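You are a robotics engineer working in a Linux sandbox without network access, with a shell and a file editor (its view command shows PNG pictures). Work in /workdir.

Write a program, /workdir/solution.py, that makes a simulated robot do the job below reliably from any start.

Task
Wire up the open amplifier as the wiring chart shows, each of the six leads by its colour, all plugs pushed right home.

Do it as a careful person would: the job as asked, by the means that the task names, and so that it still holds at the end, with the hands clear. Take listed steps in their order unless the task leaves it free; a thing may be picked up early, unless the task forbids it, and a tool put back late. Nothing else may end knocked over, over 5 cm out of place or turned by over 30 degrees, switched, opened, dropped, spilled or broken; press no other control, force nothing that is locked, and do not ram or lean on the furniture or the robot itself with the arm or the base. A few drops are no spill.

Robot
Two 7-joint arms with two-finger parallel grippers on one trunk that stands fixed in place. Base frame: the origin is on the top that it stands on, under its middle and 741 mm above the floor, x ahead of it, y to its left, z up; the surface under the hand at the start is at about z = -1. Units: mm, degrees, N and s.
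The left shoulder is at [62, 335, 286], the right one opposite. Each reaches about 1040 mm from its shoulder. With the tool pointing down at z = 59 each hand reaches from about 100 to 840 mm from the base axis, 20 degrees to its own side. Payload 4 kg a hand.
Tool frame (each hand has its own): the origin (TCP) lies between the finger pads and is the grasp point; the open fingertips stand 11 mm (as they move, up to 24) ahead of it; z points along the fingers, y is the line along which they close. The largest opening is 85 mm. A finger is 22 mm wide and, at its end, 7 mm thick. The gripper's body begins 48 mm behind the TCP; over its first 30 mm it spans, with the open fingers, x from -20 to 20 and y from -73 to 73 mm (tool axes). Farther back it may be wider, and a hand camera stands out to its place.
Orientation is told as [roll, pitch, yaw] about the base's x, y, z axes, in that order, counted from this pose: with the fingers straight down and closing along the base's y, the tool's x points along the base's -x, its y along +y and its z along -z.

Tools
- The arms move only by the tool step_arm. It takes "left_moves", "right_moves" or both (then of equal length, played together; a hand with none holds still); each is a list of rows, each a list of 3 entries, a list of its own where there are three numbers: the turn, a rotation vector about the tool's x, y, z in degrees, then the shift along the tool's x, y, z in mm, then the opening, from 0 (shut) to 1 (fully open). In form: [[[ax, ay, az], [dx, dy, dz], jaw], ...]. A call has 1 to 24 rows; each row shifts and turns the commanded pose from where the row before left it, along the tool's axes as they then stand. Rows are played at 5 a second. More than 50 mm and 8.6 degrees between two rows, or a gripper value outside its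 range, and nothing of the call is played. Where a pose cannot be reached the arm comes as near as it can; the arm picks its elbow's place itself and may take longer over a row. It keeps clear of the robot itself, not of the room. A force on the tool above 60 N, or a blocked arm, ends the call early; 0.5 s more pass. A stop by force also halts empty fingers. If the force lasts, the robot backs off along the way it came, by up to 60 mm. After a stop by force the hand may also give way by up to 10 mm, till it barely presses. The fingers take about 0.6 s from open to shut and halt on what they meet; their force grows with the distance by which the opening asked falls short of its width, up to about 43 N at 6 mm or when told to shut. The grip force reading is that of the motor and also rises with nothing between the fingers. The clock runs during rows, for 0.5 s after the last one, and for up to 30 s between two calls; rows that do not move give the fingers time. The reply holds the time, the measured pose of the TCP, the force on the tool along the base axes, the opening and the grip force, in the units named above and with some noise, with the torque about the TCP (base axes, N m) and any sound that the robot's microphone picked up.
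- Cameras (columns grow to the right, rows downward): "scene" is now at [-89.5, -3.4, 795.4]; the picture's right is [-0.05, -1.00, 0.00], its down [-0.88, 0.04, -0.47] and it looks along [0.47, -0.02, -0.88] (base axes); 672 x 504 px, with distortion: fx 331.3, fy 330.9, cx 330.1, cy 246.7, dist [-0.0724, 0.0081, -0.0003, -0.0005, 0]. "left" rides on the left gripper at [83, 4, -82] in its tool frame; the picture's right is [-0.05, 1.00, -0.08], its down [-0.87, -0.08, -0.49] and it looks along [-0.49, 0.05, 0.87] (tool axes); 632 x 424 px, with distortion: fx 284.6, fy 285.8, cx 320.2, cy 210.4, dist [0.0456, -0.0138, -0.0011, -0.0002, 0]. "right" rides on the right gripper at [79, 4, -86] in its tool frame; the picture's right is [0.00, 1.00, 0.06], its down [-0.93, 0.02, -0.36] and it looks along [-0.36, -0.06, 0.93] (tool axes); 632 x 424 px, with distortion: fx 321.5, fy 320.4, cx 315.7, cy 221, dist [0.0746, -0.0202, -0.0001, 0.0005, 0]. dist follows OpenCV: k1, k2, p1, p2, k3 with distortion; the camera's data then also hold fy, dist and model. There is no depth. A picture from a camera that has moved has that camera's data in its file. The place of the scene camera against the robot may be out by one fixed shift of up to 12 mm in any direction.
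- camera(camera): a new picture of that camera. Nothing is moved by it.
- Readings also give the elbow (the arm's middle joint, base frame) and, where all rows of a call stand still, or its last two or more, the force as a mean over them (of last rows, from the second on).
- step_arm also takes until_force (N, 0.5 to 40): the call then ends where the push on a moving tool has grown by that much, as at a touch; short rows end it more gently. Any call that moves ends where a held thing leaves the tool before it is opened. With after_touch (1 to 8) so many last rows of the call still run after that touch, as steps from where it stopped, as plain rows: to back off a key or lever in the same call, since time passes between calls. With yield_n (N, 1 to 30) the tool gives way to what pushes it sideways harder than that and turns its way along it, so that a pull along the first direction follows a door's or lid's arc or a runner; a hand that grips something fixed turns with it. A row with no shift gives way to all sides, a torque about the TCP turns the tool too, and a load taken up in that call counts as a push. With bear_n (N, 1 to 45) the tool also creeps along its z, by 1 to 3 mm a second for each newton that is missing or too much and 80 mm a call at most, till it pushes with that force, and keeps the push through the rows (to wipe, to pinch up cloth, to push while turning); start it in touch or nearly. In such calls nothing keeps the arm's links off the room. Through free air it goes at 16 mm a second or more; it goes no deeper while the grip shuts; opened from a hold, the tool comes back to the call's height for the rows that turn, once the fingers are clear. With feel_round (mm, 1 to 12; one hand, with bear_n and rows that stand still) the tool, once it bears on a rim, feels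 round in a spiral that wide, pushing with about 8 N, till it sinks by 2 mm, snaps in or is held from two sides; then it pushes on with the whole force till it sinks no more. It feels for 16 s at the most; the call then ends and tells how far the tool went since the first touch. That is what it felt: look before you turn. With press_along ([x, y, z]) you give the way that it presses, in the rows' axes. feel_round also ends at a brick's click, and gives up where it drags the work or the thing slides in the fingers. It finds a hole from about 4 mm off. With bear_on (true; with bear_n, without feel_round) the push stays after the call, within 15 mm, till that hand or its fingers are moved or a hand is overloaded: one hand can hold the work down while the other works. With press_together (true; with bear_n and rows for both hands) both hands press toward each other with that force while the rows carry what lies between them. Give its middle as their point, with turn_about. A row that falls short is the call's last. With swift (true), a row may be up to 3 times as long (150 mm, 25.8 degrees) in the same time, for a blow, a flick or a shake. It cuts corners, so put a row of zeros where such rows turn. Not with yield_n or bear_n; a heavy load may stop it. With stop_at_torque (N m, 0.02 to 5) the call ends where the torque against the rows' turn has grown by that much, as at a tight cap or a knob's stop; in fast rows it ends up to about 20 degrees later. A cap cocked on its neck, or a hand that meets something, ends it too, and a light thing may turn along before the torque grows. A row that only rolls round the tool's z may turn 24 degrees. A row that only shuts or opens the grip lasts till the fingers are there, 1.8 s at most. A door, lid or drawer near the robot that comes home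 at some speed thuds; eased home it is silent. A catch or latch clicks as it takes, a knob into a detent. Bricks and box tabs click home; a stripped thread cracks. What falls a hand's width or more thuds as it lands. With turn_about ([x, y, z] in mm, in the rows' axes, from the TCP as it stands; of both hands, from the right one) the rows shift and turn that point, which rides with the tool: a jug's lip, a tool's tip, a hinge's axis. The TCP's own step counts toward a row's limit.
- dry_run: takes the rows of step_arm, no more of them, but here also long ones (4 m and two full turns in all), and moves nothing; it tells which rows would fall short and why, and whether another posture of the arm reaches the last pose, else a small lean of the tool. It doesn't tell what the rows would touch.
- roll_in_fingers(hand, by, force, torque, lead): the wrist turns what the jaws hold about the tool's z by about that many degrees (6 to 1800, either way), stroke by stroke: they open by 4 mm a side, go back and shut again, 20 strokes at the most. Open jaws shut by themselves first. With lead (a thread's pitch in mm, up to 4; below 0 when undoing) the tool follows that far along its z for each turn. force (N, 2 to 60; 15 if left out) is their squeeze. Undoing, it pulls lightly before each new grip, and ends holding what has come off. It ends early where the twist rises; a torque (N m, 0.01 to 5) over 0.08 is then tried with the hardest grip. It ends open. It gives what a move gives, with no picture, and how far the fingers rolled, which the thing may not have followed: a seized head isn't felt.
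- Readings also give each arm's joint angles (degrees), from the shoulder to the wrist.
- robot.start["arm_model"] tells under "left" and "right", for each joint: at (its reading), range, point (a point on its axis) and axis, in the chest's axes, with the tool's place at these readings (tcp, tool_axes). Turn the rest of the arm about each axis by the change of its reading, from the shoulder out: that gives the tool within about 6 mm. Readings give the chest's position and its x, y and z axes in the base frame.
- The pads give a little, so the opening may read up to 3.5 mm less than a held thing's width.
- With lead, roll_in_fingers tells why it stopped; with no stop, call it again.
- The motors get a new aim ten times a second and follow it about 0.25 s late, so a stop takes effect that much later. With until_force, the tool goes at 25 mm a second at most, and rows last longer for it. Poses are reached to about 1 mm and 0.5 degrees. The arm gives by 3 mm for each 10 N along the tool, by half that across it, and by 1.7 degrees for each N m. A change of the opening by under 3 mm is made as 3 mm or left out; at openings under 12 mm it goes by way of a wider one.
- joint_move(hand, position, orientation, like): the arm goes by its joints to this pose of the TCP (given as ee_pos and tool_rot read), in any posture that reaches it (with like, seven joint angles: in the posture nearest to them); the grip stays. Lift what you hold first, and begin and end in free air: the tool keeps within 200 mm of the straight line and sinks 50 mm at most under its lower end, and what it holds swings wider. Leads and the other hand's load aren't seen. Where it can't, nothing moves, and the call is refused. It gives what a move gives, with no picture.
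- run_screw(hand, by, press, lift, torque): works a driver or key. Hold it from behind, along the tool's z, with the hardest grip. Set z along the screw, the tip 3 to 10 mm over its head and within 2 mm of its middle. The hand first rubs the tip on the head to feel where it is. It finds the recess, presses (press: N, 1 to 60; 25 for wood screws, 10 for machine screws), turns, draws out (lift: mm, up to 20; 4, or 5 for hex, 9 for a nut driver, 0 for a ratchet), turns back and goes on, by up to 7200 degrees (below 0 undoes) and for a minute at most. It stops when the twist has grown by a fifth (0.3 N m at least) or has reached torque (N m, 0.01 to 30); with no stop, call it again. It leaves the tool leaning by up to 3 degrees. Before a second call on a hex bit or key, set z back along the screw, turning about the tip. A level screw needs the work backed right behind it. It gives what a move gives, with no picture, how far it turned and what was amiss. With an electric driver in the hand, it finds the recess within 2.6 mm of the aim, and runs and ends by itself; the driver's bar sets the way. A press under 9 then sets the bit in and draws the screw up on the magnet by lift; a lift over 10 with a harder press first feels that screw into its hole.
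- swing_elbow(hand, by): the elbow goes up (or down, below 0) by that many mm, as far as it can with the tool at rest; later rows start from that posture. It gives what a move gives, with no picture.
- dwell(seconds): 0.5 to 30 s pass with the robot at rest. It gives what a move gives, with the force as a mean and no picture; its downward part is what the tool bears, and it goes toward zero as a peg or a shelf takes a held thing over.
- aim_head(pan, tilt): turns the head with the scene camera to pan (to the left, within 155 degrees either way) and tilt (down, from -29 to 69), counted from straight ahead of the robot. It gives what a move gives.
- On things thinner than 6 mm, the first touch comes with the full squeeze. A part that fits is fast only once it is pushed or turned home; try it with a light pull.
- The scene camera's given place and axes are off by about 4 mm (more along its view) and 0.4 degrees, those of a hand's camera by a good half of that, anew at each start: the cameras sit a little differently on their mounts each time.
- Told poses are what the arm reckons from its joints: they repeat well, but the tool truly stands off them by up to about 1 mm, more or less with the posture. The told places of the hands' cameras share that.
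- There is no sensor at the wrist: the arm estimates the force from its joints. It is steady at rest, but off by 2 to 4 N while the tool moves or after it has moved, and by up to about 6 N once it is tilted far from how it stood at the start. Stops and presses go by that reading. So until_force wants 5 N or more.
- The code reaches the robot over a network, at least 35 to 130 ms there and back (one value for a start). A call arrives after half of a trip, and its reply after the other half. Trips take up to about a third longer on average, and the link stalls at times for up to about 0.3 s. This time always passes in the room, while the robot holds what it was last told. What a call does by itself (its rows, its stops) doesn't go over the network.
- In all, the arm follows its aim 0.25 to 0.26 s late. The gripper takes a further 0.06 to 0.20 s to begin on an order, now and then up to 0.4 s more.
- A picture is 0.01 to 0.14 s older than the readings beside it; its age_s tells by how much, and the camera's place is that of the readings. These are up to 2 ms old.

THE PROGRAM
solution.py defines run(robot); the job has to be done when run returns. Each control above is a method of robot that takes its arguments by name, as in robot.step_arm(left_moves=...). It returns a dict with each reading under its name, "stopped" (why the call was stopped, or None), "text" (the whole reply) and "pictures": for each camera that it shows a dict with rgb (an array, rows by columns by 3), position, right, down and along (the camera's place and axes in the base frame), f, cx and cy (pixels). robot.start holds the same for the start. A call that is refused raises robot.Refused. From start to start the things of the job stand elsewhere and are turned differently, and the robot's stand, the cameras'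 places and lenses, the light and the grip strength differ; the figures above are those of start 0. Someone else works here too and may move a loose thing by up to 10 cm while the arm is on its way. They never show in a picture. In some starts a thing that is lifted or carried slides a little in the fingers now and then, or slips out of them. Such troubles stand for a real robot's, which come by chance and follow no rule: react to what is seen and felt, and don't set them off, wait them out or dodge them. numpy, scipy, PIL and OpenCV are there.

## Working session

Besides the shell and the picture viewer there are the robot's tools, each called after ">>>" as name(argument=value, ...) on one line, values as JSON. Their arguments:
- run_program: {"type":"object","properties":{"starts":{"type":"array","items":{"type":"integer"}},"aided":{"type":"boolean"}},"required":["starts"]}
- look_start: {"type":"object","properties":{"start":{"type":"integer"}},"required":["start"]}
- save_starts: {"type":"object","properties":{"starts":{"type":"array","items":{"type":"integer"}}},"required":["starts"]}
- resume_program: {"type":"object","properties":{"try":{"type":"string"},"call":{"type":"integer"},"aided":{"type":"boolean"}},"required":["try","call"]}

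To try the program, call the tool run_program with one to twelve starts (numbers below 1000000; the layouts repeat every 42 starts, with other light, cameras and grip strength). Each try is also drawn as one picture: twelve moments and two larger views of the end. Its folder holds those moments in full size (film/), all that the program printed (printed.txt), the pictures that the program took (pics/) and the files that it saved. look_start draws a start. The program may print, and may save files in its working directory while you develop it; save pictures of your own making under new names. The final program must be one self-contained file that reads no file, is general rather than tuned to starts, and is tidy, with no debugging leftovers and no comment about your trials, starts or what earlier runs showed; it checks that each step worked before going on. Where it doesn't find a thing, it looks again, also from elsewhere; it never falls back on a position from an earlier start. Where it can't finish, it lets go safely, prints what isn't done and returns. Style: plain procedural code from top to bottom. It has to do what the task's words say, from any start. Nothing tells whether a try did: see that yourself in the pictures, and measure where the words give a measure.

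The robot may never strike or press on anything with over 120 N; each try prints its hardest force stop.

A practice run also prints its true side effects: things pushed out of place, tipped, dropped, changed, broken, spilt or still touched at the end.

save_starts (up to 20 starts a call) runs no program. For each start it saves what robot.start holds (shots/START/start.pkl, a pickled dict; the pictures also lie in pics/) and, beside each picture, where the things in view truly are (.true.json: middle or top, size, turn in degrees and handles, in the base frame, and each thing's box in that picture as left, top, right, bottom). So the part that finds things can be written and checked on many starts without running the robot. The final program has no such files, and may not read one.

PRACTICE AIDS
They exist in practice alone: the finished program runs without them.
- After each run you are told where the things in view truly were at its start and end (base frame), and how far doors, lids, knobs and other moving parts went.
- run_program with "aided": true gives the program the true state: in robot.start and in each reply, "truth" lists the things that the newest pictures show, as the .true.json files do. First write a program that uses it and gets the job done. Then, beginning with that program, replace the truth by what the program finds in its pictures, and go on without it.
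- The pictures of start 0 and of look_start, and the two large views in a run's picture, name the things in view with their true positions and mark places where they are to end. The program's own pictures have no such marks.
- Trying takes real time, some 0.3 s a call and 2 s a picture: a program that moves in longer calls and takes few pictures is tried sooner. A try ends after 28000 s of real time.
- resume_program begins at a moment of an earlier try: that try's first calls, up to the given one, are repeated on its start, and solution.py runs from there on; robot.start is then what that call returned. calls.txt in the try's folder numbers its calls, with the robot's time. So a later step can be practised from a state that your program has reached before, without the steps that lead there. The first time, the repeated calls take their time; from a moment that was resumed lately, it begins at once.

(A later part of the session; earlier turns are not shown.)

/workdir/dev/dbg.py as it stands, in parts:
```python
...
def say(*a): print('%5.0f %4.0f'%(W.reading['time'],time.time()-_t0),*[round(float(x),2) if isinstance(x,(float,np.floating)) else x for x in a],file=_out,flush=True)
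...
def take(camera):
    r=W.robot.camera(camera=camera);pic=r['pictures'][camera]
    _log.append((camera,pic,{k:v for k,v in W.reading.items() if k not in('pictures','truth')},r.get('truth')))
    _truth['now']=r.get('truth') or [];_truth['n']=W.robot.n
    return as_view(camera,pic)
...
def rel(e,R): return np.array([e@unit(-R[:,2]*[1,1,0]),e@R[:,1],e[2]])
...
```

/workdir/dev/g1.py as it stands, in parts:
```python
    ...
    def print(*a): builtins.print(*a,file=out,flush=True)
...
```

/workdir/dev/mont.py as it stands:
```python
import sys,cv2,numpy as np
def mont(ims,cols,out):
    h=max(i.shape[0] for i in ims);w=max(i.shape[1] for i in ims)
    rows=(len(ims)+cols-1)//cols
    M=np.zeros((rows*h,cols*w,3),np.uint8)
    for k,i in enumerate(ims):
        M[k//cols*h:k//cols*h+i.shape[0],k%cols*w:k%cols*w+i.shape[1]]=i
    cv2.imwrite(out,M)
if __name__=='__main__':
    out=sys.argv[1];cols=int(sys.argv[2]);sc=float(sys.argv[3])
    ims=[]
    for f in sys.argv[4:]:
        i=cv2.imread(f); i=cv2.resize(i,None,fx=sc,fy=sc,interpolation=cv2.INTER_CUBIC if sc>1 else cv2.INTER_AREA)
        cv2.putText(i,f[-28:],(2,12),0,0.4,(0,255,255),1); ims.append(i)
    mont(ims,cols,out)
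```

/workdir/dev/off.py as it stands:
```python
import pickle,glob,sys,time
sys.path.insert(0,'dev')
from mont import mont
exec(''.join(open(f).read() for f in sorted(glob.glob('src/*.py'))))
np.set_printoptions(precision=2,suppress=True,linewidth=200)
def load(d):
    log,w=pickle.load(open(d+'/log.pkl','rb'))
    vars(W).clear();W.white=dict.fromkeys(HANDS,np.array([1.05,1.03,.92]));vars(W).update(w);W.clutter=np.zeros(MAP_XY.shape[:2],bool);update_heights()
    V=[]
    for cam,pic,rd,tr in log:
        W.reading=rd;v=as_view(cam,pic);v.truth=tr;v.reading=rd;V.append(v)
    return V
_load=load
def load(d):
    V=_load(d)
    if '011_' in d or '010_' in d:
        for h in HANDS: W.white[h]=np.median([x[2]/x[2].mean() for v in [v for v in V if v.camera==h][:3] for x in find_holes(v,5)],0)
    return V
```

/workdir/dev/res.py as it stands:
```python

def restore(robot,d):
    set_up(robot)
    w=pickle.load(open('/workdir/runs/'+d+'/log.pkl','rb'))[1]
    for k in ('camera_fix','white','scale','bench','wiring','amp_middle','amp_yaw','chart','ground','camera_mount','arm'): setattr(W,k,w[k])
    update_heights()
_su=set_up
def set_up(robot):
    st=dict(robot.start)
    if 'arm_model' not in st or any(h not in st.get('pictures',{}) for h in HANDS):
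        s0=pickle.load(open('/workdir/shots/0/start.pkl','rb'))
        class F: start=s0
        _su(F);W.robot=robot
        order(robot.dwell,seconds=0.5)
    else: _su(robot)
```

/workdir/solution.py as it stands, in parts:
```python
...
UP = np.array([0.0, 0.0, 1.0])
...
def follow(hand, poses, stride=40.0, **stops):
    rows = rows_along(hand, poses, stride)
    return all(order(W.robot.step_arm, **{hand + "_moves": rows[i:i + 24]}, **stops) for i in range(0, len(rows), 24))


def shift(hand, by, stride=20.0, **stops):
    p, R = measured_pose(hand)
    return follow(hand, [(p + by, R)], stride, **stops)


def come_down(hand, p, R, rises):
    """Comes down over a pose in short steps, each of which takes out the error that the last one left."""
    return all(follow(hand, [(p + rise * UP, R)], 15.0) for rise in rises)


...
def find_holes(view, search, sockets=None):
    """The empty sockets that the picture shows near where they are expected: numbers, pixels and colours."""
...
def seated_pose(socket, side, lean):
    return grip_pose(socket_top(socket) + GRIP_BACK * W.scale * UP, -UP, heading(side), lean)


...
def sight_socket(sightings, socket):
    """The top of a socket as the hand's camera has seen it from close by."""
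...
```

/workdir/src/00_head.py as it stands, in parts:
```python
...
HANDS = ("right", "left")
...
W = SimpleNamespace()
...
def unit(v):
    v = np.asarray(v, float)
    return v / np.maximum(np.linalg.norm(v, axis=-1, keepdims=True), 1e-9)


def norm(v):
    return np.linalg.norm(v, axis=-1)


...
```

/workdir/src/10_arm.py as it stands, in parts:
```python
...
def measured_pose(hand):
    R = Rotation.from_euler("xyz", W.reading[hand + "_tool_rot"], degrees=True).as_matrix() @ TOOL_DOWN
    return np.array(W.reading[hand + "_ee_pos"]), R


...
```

```bash
cd /workdir && cat > dev/t13.py <<'E'
exec(open('dev/off.py').read())
import re
for d in sys.argv[1:]:
    log,w=pickle.load(open(d+'/log.pkl','rb'));vars(W).update(w);o=[]
    for l in open(d+'/log.txt'):
        m=re.search(r'route sock (\d+)',l)
        if m: s=int(m.group(1))
        m=re.search(r'take_up \[(.*?)\]',l)
        if m: face=np.array(m.group(1).split(),float)
        if 'PULL' in l: face=None
        m=re.search(r'sight #(\d+)',l)
        if m: n=int(m.group(1))
        if 'PUSH' in l and face is not None:
            c=[c for c,p in W.wiring.items() if s in p][0]
            if c=='purple': continue
            W.reading=log[n][2];p,R=measured_pose(log[n][0]);f=p+R@face
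            t=min((t for t in log[n][3] if t['name']==c+' plug'),key=lambda t:norm(t['centre']-f))
            e=t['centre']-f;o.append('(%.1f %.1f %.1f %d)'%(e@unit(-R[:,2]*[1,1,0]),e@R[:,1],e[2]-W.scale*(8.5 if s<4 else 11),t['tilt']))
    print(d[-2:],' '.join(o))
E
python dev/t13.py runs/017_start?; awk '$1>=976 && $1<=1003' runs/017_start6/log.txt | cut -c1-150;  awk '$1>=1450 && $1<=1500' runs/017_start6/log.txt | grep -v -E "route|no carry"| cut -c1-150; awk '$1>=1750 && $1<=1800' runs/017_start6/log.txt | grep -v -E "route|no carry"| cut -c1-150
```

```text
t0 (-0.2 -0.4 1.8 0) (-0.2 -0.4 0.9 0) (0.5 -0.2 3.0 1) (0.4 0.2 1.0 1) (-0.6 1.0 1.2 1) (0.3 -0.1 1.4 1) (0.3 0.2 1.7 2) (0.6 -1.0 2.6 1) (-1.4 -0.3 2.3 1) (0.2 -0.6 1.9 1)
t1 (0.5 0.1 1.2 1) (3.4 2.8 0.8 2) (-0.7 0.1 1.7 1) (-0.2 0.4 0.2 1) (1.1 5.1 1.4 0) (-1.5 -1.5 -0.2 3) (1.9 3.2 0.3 1) (-0.8 0.8 2.4 1) (-0.5 0.4 1.6 1) (-2.5 3.1 0.7 0)
t2 (0.3 0.2 0.5 1) (-0.6 -0.3 0.7 1) (-0.5 0.5 0.1 1) (-0.4 0.2 0.5 2) (-0.6 0.2 0.6 1) (-0.2 0.4 -0.0 1) (-0.6 0.3 1.0 0) (-0.3 0.1 1.1 2) (0.0 -0.3 0.9 1) (-0.4 1.2 0.9 1)
t3 (0.3 -0.0 -0.7 4) (-1.2 -0.2 0.1 1) (-1.3 0.2 0.9 0) (-0.3 -0.1 1.0 1) (-0.6 0.5 0.6 5) (-1.3 -0.4 0.5 4) (-1.4 -0.4 0.1 4) (-1.4 -0.4 1.2 1) (-1.5 -0.3 -0.5 1)
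t4 (-0.1 -0.1 1.3 1) (-0.7 0.2 1.0 0) (0.3 -0.5 0.6 1) (0.4 0.2 1.4 1) (-0.5 0.1 0.6 1) (-0.9 -0.4 0.7 2) (0.0 0.5 1.5 0) (-0.1 -0.1 1.4 1) (-0.7 -0.9 0.7 2) (0.5 0.2 1.0 0) (-0.2 0.5 1.9 1)
t5 (-0.0 0.6 0.4 1) (-0.8 -0.2 0.2 1) (-0.3 0.2 0.5 1) (-0.5 -0.4 0.6 0) (0.1 0.7 0.8 1) (3.2 0.3 2.7 1) (-0.1 0.3 1.4 2) (-0.3 -0.3 1.5 1) (-0.6 -0.0 1.8 2) (0.2 0.2 2.5 0)
t6 (-0.7 -0.6 0.3 1) (-1.6 -0.3 -0.2 1) (-2.1 -0.0 -0.7 2) (-1.4 -0.5 0.5 0) (-0.5 0.3 0.2 3) (-1.1 -0.3 -0.7 1) (-1.2 0.3 -0.3 1) (-0.9 -0.6 0.2 1) (-0.9 0.2 -0.6 5) (-0.9 -0.0 1.9 1) (-0.6 -1.3 -0.1 0)
t7 (-1.1 0.5 1.5 1) (-0.2 0.7 0.5 2) (-1.1 0.5 0.6 2) (-1.1 1.0 0.6 1) (-1.2 0.7 0.8 1) (-1.7 0.4 0.8 1) (-1.8 0.5 -0.0 1) (-0.6 1.3 1.3 2) (0.4 0.9 0.6 1)
  976 1069 find green True #94 ['[233.  53.  -0.] h-84 t-9 s1.76'] [([233.0, 50.0, -3.0], 90), ([286.0, 46.0, 40.0], 0)]
  976 1069   pick None
  976 1069   move None
  976 1071   PULL ('right', 2, np.float64(55.0), np.float64(8.191518032502625))
  985 1077     sight #95 [-0.6  0.7 -0.3] [0, 1, 3, 5, 6, 8, 10, 11]
  994 1106   heard pop
  997 1106   route sock 3 side 90 way (-156, 248) [67. 53.  0. 81. 13. 79. 17.] 8.0
  997 1107   no carry
  997 1107   route sock 3 side 80 way (-156, 248) [64. 55. -0. 78.  9. 81. 12.] 8.0
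  997 1107   no carry
  997 1107   route sock 3 side 100 way (-156, 248) [70. 52. -0. 85. 17. 75. 21.] 8.2
  997 1108   no carry
  997 1108   route sock 3 side 70 way (-156, 248) [60. 55. -0. 76.  6. 83.  7.] 8.9
  997 1108   no carry
  997 1108   route sock 3 side 59 way (-156, 248) [57. 56. -0. 75.  2. 84.  2.] 8.9
  997 1108   no carry
  997 1108   route sock 2 side 119 way (-132, 248) [77. 53.  0. 82. 24. 74. 30.] 9.3
  997 1109   no carry
  997 1109   route sock 3 side 10 way (-156, 248) [ 41.  52.  -0.  85. -18.  75. -21.] 9.1
  997 1123   STOP step_arm stopped in row 8 (right hand): the held thing left the tool; the commanded pose is now the measured one
  997 1123   heard thud
 1003 1124   dry right hand would fall short: row 3 (row 3: joint 6 at its end (1 is at the shoulder); short by 63.0 mm and 0.0 degrees; no clear post
 1003 1124   dry right hand would fall short: row 3 (row 3: joint 6 at its end (1 is at the shoulder); short by 15.0 mm and 0.0 degrees; no clear post
 1450 1618   heard pop
 1464 1642     sight #138 [ 0.6 -0.6 -0.2] [0, 1, 3, 5, 6]
 1466 1646     sight #139 [ 0.7 -0.6 -0.1] [1, 3, 6]
 1470 1655     probe 13 [-0.4  0.1  8.1] 0.0 ([295.0, -45.0, 50.0], 7)
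 1474 1663     probe 13 [ 3.  -0.1  9.1] -0.5 ([298.0, -46.0, 51.0], 7)
 1479 1674     probe 13 [-2.   0.4  4.9] -0.5 ([294.0, -44.0, 47.0], 8)
 1484 1682     bear 19 False peak 19.5 [-2.5  0.6  4.2] 4.6 ([293.0, -44.0, 46.0], 9)
 1488 1693   STOP step_arm stopped in row 1 (left hand): the held thing left the tool; the commanded pose is now the measured one
 1491 1697     probe 8 [-12.8   0.1  23. ] 1.4 ([294.0, -44.0, 47.0], 7)
 1494 1708   heard snap
 1497 1712     bear 46 True peak 18.4 [-11.3   0.5  19.3] 3.6 ([295.0, -45.0, 43.0], 4)
 1497 1712   PUSH 5 True left probes 3 shoulder 1 lean 0.0 tip 163.65 err (array([ 0.6, -1.3, 11. ]), 7, 4) call 889
 1754 2033   take_up [ 7.4  0.  31.3] back 19.3 gap 11.9 31.0 tip z 2.8 None call 1053
 1764 2048     sight #162 [ 0.4 -0.6 -0.7] [6, 11]
 1765 2051     sight #163 [ 0.4 -0.8 -0.6] [6, 11]
 1769 2061     probe 13 [-0.8 -0.2  4.5] 1.2 None
 1774 2069     bear 19 False peak 21.2 [-1.2 -0.3  3.5] 5.4 None
 1781 2081     probe 8 [-8.5 -0.4 24.4] 2.7 None
 1787 2092     bear 46 False peak 22.8 [-5.6  0.6 18. ] 7.0 None
 1794 2100     probe 8 [-6.5 -0.1 16.2] 2.4 None
 1798 2104   STOP step_arm stopped in row 3 (right hand): the held thing left the tool; the commanded pose is now the measured one
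 1799 2104   PUSH 11 False right probes 1 shoulder 2 lean 35.0 tip 2.8 err None call 1093
```

```bash
cd /workdir && cat > dev/t14.py <<'E'
exec(open('dev/off.py').read())
for d in sys.argv[1:]:
    log,w=pickle.load(open(d+'/log.pkl','rb'));vars(W).update(w);o=[]
    for i,(cam,pic,rd,tr) in enumerate(log):
        if cam in HANDS:
            W.reading=rd;p,R=measured_pose(cam);o.append((norm(p+R@W.camera_mount[cam]-pic['position']),i,pic['age_s']))
    o=np.array(o);print(d[-2:],np.percentile(o[:,0],[50,90,99,100]),o[:,2].mean().round(3),[(int(i),round(e,1)) for e,i,a in o if e>0.8][:12])
E
python dev/t14.py runs/017_start?; grep -E "sight|PUSH" runs/017_start1/log.txt | head -18 | cut -c1-100
```

```text
t0 [0.47 0.76 1.04 1.97] 0.037 [(25, np.float64(0.8)), (30, np.float64(0.9)), (31, np.float64(0.8)), (55, np.float64(0.9)), (73, np.float64(0.9)), (86, np.float64(0.9)), (92, np.float64(2.0)), (98, np.float64(0.9)), (102, np.float64(0.8)), (115, np.float64(0.8)), (119, np.float64(1.1)), (123, np.float64(0.9))]
t1 [0.33 0.52 0.64 0.71] 0.032 []
t2 [0.36 0.56 0.75 0.77] 0.037 []
t3 [0.54 0.81 1.04 1.3 ] 0.039 [(15, np.float64(0.9)), (19, np.float64(0.8)), (20, np.float64(0.8)), (21, np.float64(0.9)), (30, np.float64(0.9)), (46, np.float64(1.0)), (47, np.float64(0.9)), (54, np.float64(0.9)), (55, np.float64(0.8)), (61, np.float64(0.8)), (68, np.float64(0.9)), (75, np.float64(1.3))]
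t4 [0.44 0.71 0.86 0.94] 0.082 [(46, np.float64(0.9)), (73, np.float64(0.9)), (100, np.float64(0.9))]
t5 [0.43 0.61 0.78 0.82] 0.121 [(73, np.float64(0.8))]
t6 [0.35 0.54 0.94 1.13] 0.087 [(120, np.float64(1.0)), (160, np.float64(0.9)), (191, np.float64(1.1)), (192, np.float64(0.9))]
t7 [0.42 0.63 1.01 1.09] 0.03 [(34, np.float64(1.1)), (41, np.float64(1.0)), (48, np.float64(1.0)), (50, np.float64(0.8)), (114, np.float64(1.0)), (132, np.float64(0.8))]
  482  396     sight #50 [ 1.7 -0.7  0. ] [2, 3, 4, 5, 6, 9, 10, 11]
  483  398     sight #51 [ 1.5 -0.8 -0.2] [2, 3, 4, 5, 6, 9, 10, 11]
  489  408   PUSH 4 True right probes 1 shoulder 0 lean 45.0 tip 1.17 err (array([-1.,  0., 13.]), 1
  555  460     sight #57 [-2.9  0.3  0.8] [1, 2, 3, 5, 6, 8, 9, 10, 11]
  556  463     sight #58 [-2.9  0.2  0.7] [1, 2, 3, 8, 9, 10, 11]
  563  474   PUSH 9 True left probes 1 shoulder 0 lean 45.0 tip 13.5 err (array([ 1.4, -0.1, 16. ]),
  612  519     sight #63 [ 1.1 -0.3  0.1] [1, 2, 3, 6, 8, 10]
  614  522     sight #64 [ 1.2 -0.4 -0. ] [1, 2, 3, 5, 8, 10]
  624  540   PUSH 2 True right probes 1 shoulder 0 lean 45.0 tip 0.96 err (array([ 0.2, -1. , 20. ])
  674  578     sight #69 [ 0.1 -0.5  1.5] [0, 1, 3, 5, 6, 7, 8, 11]
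  675  581     sight #70 [ 0.  -0.7  1.5] [0, 1, 3, 5, 6, 8, 11]
  682  592   PUSH 3 True left probes 1 shoulder 0 lean 45.0 tip 11.08 err (array([ 0.9,  0.3, 19. ])
  749  665     sight #76 [-2.3 -0.3  0.5] [11]
  750  668     sight #77 [-2.3 -0.3  0.5] []
  758  688   PUSH 10 True left probes 1 shoulder 0 lean 55.0 tip 1.19 err (array([ 1., -0., 16.]), 0
  795  727     sight #82 [0.1 0.6 0.7] [5, 6, 11]
  797  731     sight #83 [0.1 0.3 0.7] [5, 6, 11]
  820  781   PUSH 5 True left probes 1 shoulder 1 lean 50.0 tip 11.45 err (array([-1.3, -0.6, 13. ])
```

```bash
cd /workdir && cat > dev/x3.py <<'E'

def _run(robot):
    restore(robot,'017_start6');h='right';W.gap[h]=0;_truth['c']='yellow'
    face=np.array([3.6,0,33.8]);R=seated_pose(7,np.radians(-80),55.)[1]
    def T(s):
        p,Q=measured_pose(h);f=p+Q@face;t=max((t for t in W.reading['truth'] if t['name']=='yellow plug'),key=lambda t:norm(t['centre']-f))
        say(s,f[2]-W.bench,(t['centre']-f)[:2],t['centre'][2]-W.bench,t['tilt'])
    def go(x,y,z,stride=30.): follow(h,[(np.array([x,y,z+W.bench])-R@face,R)],stride);T('at %d %d'%(x,y))
    shift(h,260*UP,30.);go(190,230,300)
    for z in (240,210,180,150): go(190,230,z)
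    take('scene')
    for z in (125,105,90,75,60):
        go(190,200,z)
        for y in (130,60,-10,-60): go(190,y,z)
        take('scene');go(190,60,260);go(190,230,260);go(190,230,200)
E
cat src/*.py dev/dbg.py dev/res.py dev/x3.py > solution.py
```

```text
(no output)
```

>>> resume_program(try="017_start6", call=147, aided=true)

```text
start 6: the program ran to its end; ended at 375 s after 53 calls; force stops 0; side effects: wa yellow b is still touched; picture: runs/019_start6/film.png
truly, at the start (base frame, mm): yellow lead middle [180.0, 288.0, -7.0]; yellow plug middle [125.0, 229.0, -3.0], turned -25.0 degrees; yellow plug middle [197.0, 214.0, -3.0], turned -162.0 degrees; red lead middle [82.0, -178.0, -6.0]; red plug middle [101.0, -125.0, -3.0], turned -51.0 degrees; red plug middle [126.0, -105.0, -3.0], turned 153.0 degrees; white lead middle [285.0, 315.0, -7.0]; white plug middle [288.0, 239.0, -3.0], turned 144.0 degrees; white plug middle [326.0, 248.0, -3.0], turned 177.0 degrees; green lead middle [456.0, -250.0, -5.0]; green plug middle [390.0, -187.0, -3.0], turned 49.0 degrees; green plug middle [415.0, -257.0, -3.0], turned 41.0 degrees; blue lead middle [455.0, 303.0, -6.0]; blue plug middle [436.0, 221.0, -3.0], turned -23.0 degrees; blue plug middle [423.0, 261.0, -3.0], turned 176.0 degrees; purple lead middle [506.0, -208.0, -5.0]
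truly, at the end (base frame, mm): yellow lead middle [197.0, 271.0, 150.0]; yellow plug middle [178.0, 309.0, 29.0], turned 90.0 degrees; yellow plug middle [191.0, 230.0, 201.0], turned -85.0 degrees; red lead middle [82.0, -178.0, -6.0]; red plug middle [101.0, -125.0, -3.0], turned -51.0 degrees; red plug middle [126.0, -105.0, -3.0], turned 153.0 degrees; white lead middle [285.0, 315.0, -6.0]; white plug middle [288.0, 239.0, -3.0], turned 169.0 degrees; white plug middle [326.0, 248.0, -3.0], turned 59.0 degrees; green lead middle [456.0, -250.0, -5.0]; green plug middle [390.0, -187.0, -3.0], turned 49.0 degrees; green plug middle [415.0, -257.0, -3.0], turned 41.0 degrees; blue lead middle [455.0, 303.0, -6.0]; blue plug middle [436.0, 221.0, -3.0], turned -23.0 degrees; blue plug middle [423.0, 261.0, -3.0], turned 177.0 degrees; purple lead middle [506.0, -208.0, -5.0]
```

```bash
cd /workdir && cat runs/019_start6/log.txt | cut -c12-200
```

```text
at 190 230 298.31 [15.2 29.6] 127.05 6
at 190 230 240.26 [-12.   35.8] 70.05 5
at 190 230 210.36 [-10.2  35.9] 39.05 4
at 190 230 179.71 [-7.5 36.8] 18.05 9
at 190 230 150.23 [-4.6 40.2] 16.05 27
at 190 200 125.06 [-0.7 67.1] 15.05 35
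at 190 130 124.71 [ -5.2 123.9] 12.05 52
at 190 60 124.66 [-19.4 110. ] 11.05 56
at 190 -10 125.2 [-24.1 106.3] 11.05 56
  STOP step_arm  degrees)
s allow a turn about the tool's z of: [360.0, -110.0]
ion: [0.1, 0.1, 285.8]
 [[1.0, 0.0, 0.0], [0.0, 1.0, 0.0], [0.0, 0.0, 1.0]]
ilt: [2.6, 65.7]
at 190 -60 125.6 [-25.1 112.8] 11.05 55
at 190 60 260.07 [-22.5  78.8] 99.05 15
at 190 230 259.0 [  1.8 101.3] 104.05 20
at 190 230 200.27 [ 1.  86.6] 39.05 16
at 190 200 105.37 [ 1.8 85.2] 9.05 63
at 190 130 104.59 [ -7.1 152.4] 9.05 63
at 190 60 105.53 [-18.5 141.8] 9.05 63
  STOP step_arm  degrees)
s allow a turn about the tool's z of: [310.0, -110.0]
ion: [0.1, 0.1, 285.8]
 [[1.0, 0.0, 0.0], [0.0, 1.0, 0.0], [0.0, 0.0, 1.0]]
ilt: [2.6, 65.7]
at 190 -10 105.37 [-22.4 131. ] 9.05 63
  STOP step_arm  degrees)
s allow a turn about the tool's z of: [310.0, -110.0]
ion: [0.1, 0.1, 285.8]
 [[1.0, 0.0, 0.0], [0.0, 1.0, 0.0], [0.0, 0.0, 1.0]]
ilt: [2.6, 65.7]
at 190 -60 104.94 [-22.3 131.8] 9.05 63
at 190 60 259.98 [-22.4 100. ] 107.05 22
at 190 230 260.84 [-8.6  5.3] 88.05 12
at 190 230 200.37 [-3.8 21.3] 27.05 6
at 190 200 89.77 [-5.2 56.5] 9.05 63
at 190 130 90.67 [-22.7 121.8] 8.05 72
at 190 60 89.76 [-24.8 166.4] 8.05 68
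  STOP step_arm  degrees)
s allow a turn about the tool's z of: [300.0, -110.0]
ion: [0.1, 0.1, 285.8]
 [[1.0, 0.0, 0.0], [0.0, 1.0, 0.0], [0.0, 0.0, 1.0]]
ilt: [2.6, 65.7]
at 190 -10 90.23 [-25.4 134.7] 8.05 75
  STOP step_arm  degrees)
s allow a turn about the tool's z of: [300.0, -110.0]
ion: [0.1, 0.1, 285.8]
 [[1.0, 0.0, 0.0], [0.0, 1.0, 0.0], [0.0, 0.0, 1.0]]
ilt: [2.6, 65.7]
at 190 -60 90.3 [-25.6 135.8] 8.05 74
at 190 60 260.04 [-25.2 105. ] 110.05 24
at 190 230 259.06 [-8.7 63.3] 90.05 9
at 190 230 200.5 [ 2.5 -2.6] 26.05 12
at 190 200 75.4 [-6.  33.1] 9.05 63
at 190 130 75.37 [-17.9  94.2] 7.05 77
at 190 60 74.87 [-24.7 159.3] 7.05 80
  STOP step_arm  degrees)
s allow a turn about the tool's z of: [300.0, -110.0]
ion: [0.1, 0.1, 285.8]
 [[1.0, 0.0, 0.0], [0.0, 1.0, 0.0], [0.0, 0.0, 1.0]]
ilt: [2.6, 65.7]
at 190 -10 75.07 [-23.7 172.2] 7.05 77
  STOP step_arm  degrees)
s allow a turn about the tool's z of: [300.0, -110.0]
ion: [0.1, 0.1, 285.8]
 [[1.0, 0.0, 0.0], [0.0, 1.0, 0.0], [0.0, 0.0, 1.0]]
ilt: [2.6, 65.7]
at 190 -60 75.17 [-24.9 167.5] 7.05 79
at 190 60 259.87 [-11.4  72.4] 95.05 13
at 190 230 259.66 [-1.1 81.7] 96.05 15
at 190 230 200.3 [-4.2  2. ] 27.05 12
at 190 200 59.3 [-14.  43.] 7.05 80
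at 190 130 61.1 [-45.5 107.2] 5.05 89
at 190 60 59.87 [-49.  163.6] 6.05 86
  STOP step_arm  degrees)
s allow a turn about the tool's z of: [310.0, -110.0]
ion: [0.1, 0.1, 285.8]
 [[1.0, 0.0, 0.0], [0.0, 1.0, 0.0], [0.0, 0.0, 1.0]]
ilt: [2.6, 65.7]
at 190 -10 60.47 [-42.7 166.1] 6.05 86
  STOP step_arm 0 degrees)
s allow a turn about the tool's z of: [310.0, -90.0]
ion: [0.1, 0.1, 285.8]
 [[1.0, 0.0, 0.0], [0.0, 1.0, 0.0], [0.0, 0.0, 1.0]]
ilt: [2.6, 65.7]
at 190 -60 60.27 [-42.3 166.2] 6.05 86
at 190 60 260.37 [-15.   59.6] 91.05 9
at 190 230 258.94 [-13.4  79.2] 95.05 14
at 190 230 199.93 [-13.5  81.7] 38.05 16
END {}
```

```bash
cd /workdir && cat > dev/x2.py <<'E'

def force(h): return np.array(W.reading[h+'_contact_force'])
def _run(robot):
    restore(robot,'017_start6');h='right';W.gap[h]=0;_truth['c']='yellow'
    face=np.array([3.6,0,33.8]);R=measured_pose(h)[1]
    side=np.radians(10*round(np.degrees(np.arctan2(-R[1,2],-R[0,2]))/10));R=seated_pose(7,side,55.)[1]
    v=take(h);top=sight_socket([(v,find_holes(v,7))],7);pin=9*W.scale;toward=unit(-R[:,2]*[1,1,0])
    def T(s):
        p,Q=measured_pose(h);t=[t for t in W.reading['truth'] if t['name']=='yellow plug' and t['centre'][2]>30]
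        say(s,rel(p+Q@face-top,R),rel(force(h)-idle,R),[(x['centre'][2],x['tilt']) for x in t])
    for a,b in ((0,0),(2,0),(-2,0),(0,-1.8),(0,1.8),(3.5,0),(-3.5,0),(0,3),(0,0)):
        home=top+a*toward+b*R[:,1]-R@face
        come_down(h,home,R,(pin+8,pin+4.5,pin+2));idle=force(h);T('above %.1f %.1f'%(a,b))
        for _ in range(14):
            push=force(h)-idle;aside=push*[1,1,0];aside=unit(aside)*np.clip(0.25*(norm(aside)-1),0,1)
            if push[2]>6 and norm(aside)<0.15: break
            shift(h,aside-np.clip(0.3*(8-push[2]),0,2)*UP)
            if norm(force(h)-idle)>1.5: T('      .')
        shift(h,UP+1.6*R[:,1]);T('   +y');shift(h,-3.2*R[:,1]);T('   -y');shift(h,1.6*R[:,1])
        shift(h,10*UP,3.)
E
cat src/*.py dev/dbg.py dev/res.py dev/x2.py > solution.py
```

```text
(no output)
```

>>> resume_program(try="017_start6", call=147, aided=true)

```text
start 6: the program ran to its end; ended at 406 s after 116 calls; force stops 0; side effects: wa yellow b is still touched; picture: runs/020_start6/film.png
truly, at the start (base frame, mm): yellow lead middle [180.0, 288.0, -7.0]; yellow plug middle [125.0, 229.0, -3.0], turned -25.0 degrees; yellow plug middle [197.0, 214.0, -3.0], turned -162.0 degrees; red lead middle [82.0, -178.0, -6.0]; red plug middle [101.0, -125.0, -3.0], turned -51.0 degrees; red plug middle [126.0, -105.0, -3.0], turned 153.0 degrees; white lead middle [285.0, 315.0, -7.0]; white plug middle [288.0, 239.0, -3.0], turned 144.0 degrees; white plug middle [326.0, 248.0, -3.0], turned 177.0 degrees; green lead middle [456.0, -250.0, -5.0]; green plug middle [390.0, -187.0, -3.0], turned 49.0 degrees; green plug middle [415.0, -257.0, -3.0], turned 41.0 degrees; blue lead middle [455.0, 303.0, -6.0]; blue plug middle [436.0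, 221.0, -3.0], turned -23.0 degrees; blue plug middle [423.0, 261.0, -3.0], turned 176.0 degrees; purple lead middle [506.0, -208.0, -5.0]
truly, at the end (base frame, mm): yellow lead middle [417.0, 149.0, 59.0]; yellow plug middle [400.0, 232.0, 4.0], turned 78.0 degrees; yellow plug middle [359.0, 124.0, 56.0], turned -173.0 degrees; red lead middle [82.0, -178.0, -6.0]; red plug middle [101.0, -125.0, -3.0], turned -51.0 degrees; red plug middle [126.0, -105.0, -3.0], turned 153.0 degrees; white lead middle [285.0, 315.0, -6.0]; white plug middle [288.0, 239.0, -3.0], turned 169.0 degrees; white plug middle [326.0, 248.0, -3.0], turned 59.0 degrees; green lead middle [456.0, -250.0, -5.0]; green plug middle [390.0, -187.0, -3.0], turned 49.0 degrees; green plug middle [415.0, -257.0, -3.0], turned 41.0 degrees; blue lead middle [455.0, 303.0, -6.0]; blue plug middle [436.0, 221.0, -3.0], turned -23.0 degrees; blue plug middle [423.0, 261.0, -3.0], turned 176.0 degrees; purple lead middle [506.0, -208.0, -5.0]
```

```bash
cd /workdir && cat runs/020_start6/log.txt | cut -c12-200 | tr -s ' '
```

```text
 sight #0 [-1. 0.6 0.2] [0, 7, 8, 9]
above 0.0 0.0 [ 0.7 0.6 10.5] [0. 0. 0.] [(54.0, 0)]
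 . [ 0.4 -0.3 7.7] [-0.5 -0.3 1.6] [(51.0, 0)]
 . [ 0.7 -0. 6.9] [-0.6 -0.5 3.5] [(50.0, 1)]
 . [0.3 0.1 6.2] [-0.2 -0.7 5. ] [(49.0, 1)]
 . [0.2 0.2 6.2] [ 0.2 -1.1 6. ] [(49.0, 1)]
 . [0.2 0.2 6.1] [ 0.9 -1.8 8.2] [(49.0, 1)]
 . [0.2 0.2 6.1] [ 0.9 -1.7 8.2] [(49.0, 1)]
 . [0.2 0.2 6.1] [-1.5 -0.6 7.1] [(49.0, 1)]
 . [0.2 0.2 6.1] [-1.3 -0.5 7.2] [(49.0, 1)]
 +y [0.2 0.2 6.1] [-0.7 -2.3 6.2] [(49.0, 1)]
 -y [0.3 0.2 6.1] [-0.8 0.9 5.5] [(49.0, 1)]
above 2.0 0.0 [ 1.9 0.5 10.8] [0. 0. 0.] [(54.0, 0)]
 . [ 1.8 -0.2 8. ] [ 0. -0.2 1.9] [(51.0, 0)]
 . [1.7 0.3 6.8] [ 0.4 -0.6 4.3] [(50.0, 0)]
 . [1.7 0.2 6.7] [ 0.6 -0.8 5.3] [(50.0, 0)]
 . [1.5 0.4 6.5] [ 0.8 -1.1 6.8] [(50.0, 0)]
 +y [1.4 0.4 6.5] [ 1.3 -1.9 6. ] [(50.0, 0)]
 -y [1.4 0.3 6.4] [-0.2 1.2 4.6] [(50.0, 0)]
above -2.0 0.0 [-2.9 -0.5 10.3] [0. 0. 0.] [(53.0, 1)]
 . [-2.7 -0.7 8.2] [ 0.1 -1.7 2.9] [(51.0, 1)]
 . [-2.7 -0.7 8.2] [ 1.5 -2.4 5.8] [(51.0, 1)]
 . [-2.8 -0.7 8.1] [ 1.3 -1.3 6.5] [(51.0, 1)]
 . [-2.8 -0.7 8.2] [-0.2 -1.1 6.3] [(51.0, 1)]
 +y [-2.8 -0.6 8.1] [ 0.2 -2.6 5.8] [(51.0, 1)]
 -y [-2.8 -0.7 8.1] [0.5 0.2 4.8] [(51.0, 1)]
above 0.0 -1.8 [-0.5 -1.9 10.9] [0. 0. 0.] [(54.0, 1)]
 . [-0.3 -1.8 7.9] [ 0.3 -0.1 1.6] [(51.0, 1)]
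 . [-0.4 -1.3 7.3] [0.8 0.2 4.3] [(50.0, 2)]
 . [-0.4 -1.1 7.1] [ 1.1 -0.2 6.2] [(50.0, 2)]
 +y [-0.4 -0.5 6.6] [ 1.1 -0.6 4.6] [(50.0, 2)]
 -y [-0.3 -0.6 6.6] [-0.1 2.5 3.4] [(50.0, 2)]
above 0.0 1.8 [-0.1 1.9 10.7] [0. 0. 0.] [(54.0, 2)]
 . [-0.2 1.4 7.4] [ 0.4 -0.2 2.7] [(51.0, 2)]
 . [-0.2 1.5 7. ] [ 0.9 -0.6 4.5] [(50.0, 2)]
 . [-0.2 1.5 7.1] [ 1.3 -1.1 6.6] [(50.0, 2)]
 . [-0.1 1.5 7. ] [ 1.9 -1.6 8.7] [(50.0, 1)]
 . [-0.3 1.5 7. ] [ 1.7 -1.5 8.7] [(50.0, 2)]
 . [-0.2 1. 6.9] [-0.3 0. 7.2] [(50.0, 1)]
 +y [-0.2 1. 6.9] [-0.2 -1.4 6.5] [(50.0, 2)]
 -y [-0.2 0.6 6.7] [-0.7 1.9 3.1] [(50.0, 2)]
above 3.5 0.0 [ 3.5 -0.5 10.3] [0. 0. 0.] [(54.0, 2)]
 . [ 3.6 -0. 7.9] [ 0.7 -0.6 3.2] [(51.0, 2)]
 . [ 3.6 -0. 7.8] [ 1.7 -1.4 6.4] [(51.0, 2)]
 . [3.5 0.1 7.9] [ 1.8 -1.8 8.3] [(51.0, 2)]
 . [3.5 0.1 7.9] [ 1.9 -1.7 8.3] [(51.0, 2)]
 . [ 3.5 -0. 7.9] [-0.6 -0.3 7.3] [(51.0, 2)]
 +y [3.5 0.1 7.9] [ 0. -2.3 6.8] [(51.0, 2)]
 -y [3.5 0. 7.9] [-1.7 1.2 5.2] [(51.0, 2)]
above -3.5 0.0 [-2.9 0.6 11. ] [0. 0. 0.] [(54.0, 2)]
 . [-3.1 0.7 8. ] [ 1.1 -0.5 2.8] [(51.0, 2)]
 . [-3.1 0.8 7.9] [ 1.9 -1.3 5.9] [(51.0, 2)]
 . [-3.1 0.8 7.9] [ 2. -1.3 6.1] [(51.0, 2)]
 . [-3.2 0.7 7.9] [ 1.5 -0.4 7.1] [(51.0, 2)]
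 +y [-3.2 0.8 7.9] [ 2.2 -2.5 6.7] [(51.0, 2)]
 -y [-3.1 0.7 7.9] [0.1 1.1 5. ] [(51.0, 2)]
above 0.0 3.0 [-0.9 3.2 11.4] [0. 0. 0.] [(54.0, 2)]
 . [-0.9 3.5 8.2] [0.1 0.1 3.2] [(51.0, 2)]
 . [-0.9 3.5 8.1] [ 0.3 -0.2 5.7] [(51.0, 2)]
 . [-0.9 3.5 8.1] [ 0.8 -0.6 7.6] [(51.0, 2)]
 +y [-0.9 3.6 8.1] [ 1.1 -1.5 6.5] [(51.0, 2)]
 -y [-0.9 3.4 8.1] [-0.4 2.2 5. ] [(51.0, 2)]
above 0.0 0.0 [ 0. -0.7 10.7] [0. 0. 0.] [(54.0, 2)]
 . [-0.1 -0.6 7.7] [ 0.2 -0.4 2.5] [(51.0, 2)]
 . [ 0.4 -0.3 7.1] [-0.7 -0.4 4. ] [(50.0, 2)]
 . [ 0.3 -0.2 6.1] [ 0.4 -0.9 5.8] [(49.0, 2)]
 . [ 0.3 -0.2 6.1] [ 0.2 -0.8 5.8] [(49.0, 2)]
 . [ 0.3 -0.2 5.9] [ 0.6 -1.3 7. ] [(49.0, 2)]
 +y [ 0.3 -0.1 5.9] [ 0.9 -2. 6.2] [(49.0, 2)]
 -y [ 0.4 -0.2 5.9] [-1.1 1.2 5. ] [(49.0, 2)]
END {}
```

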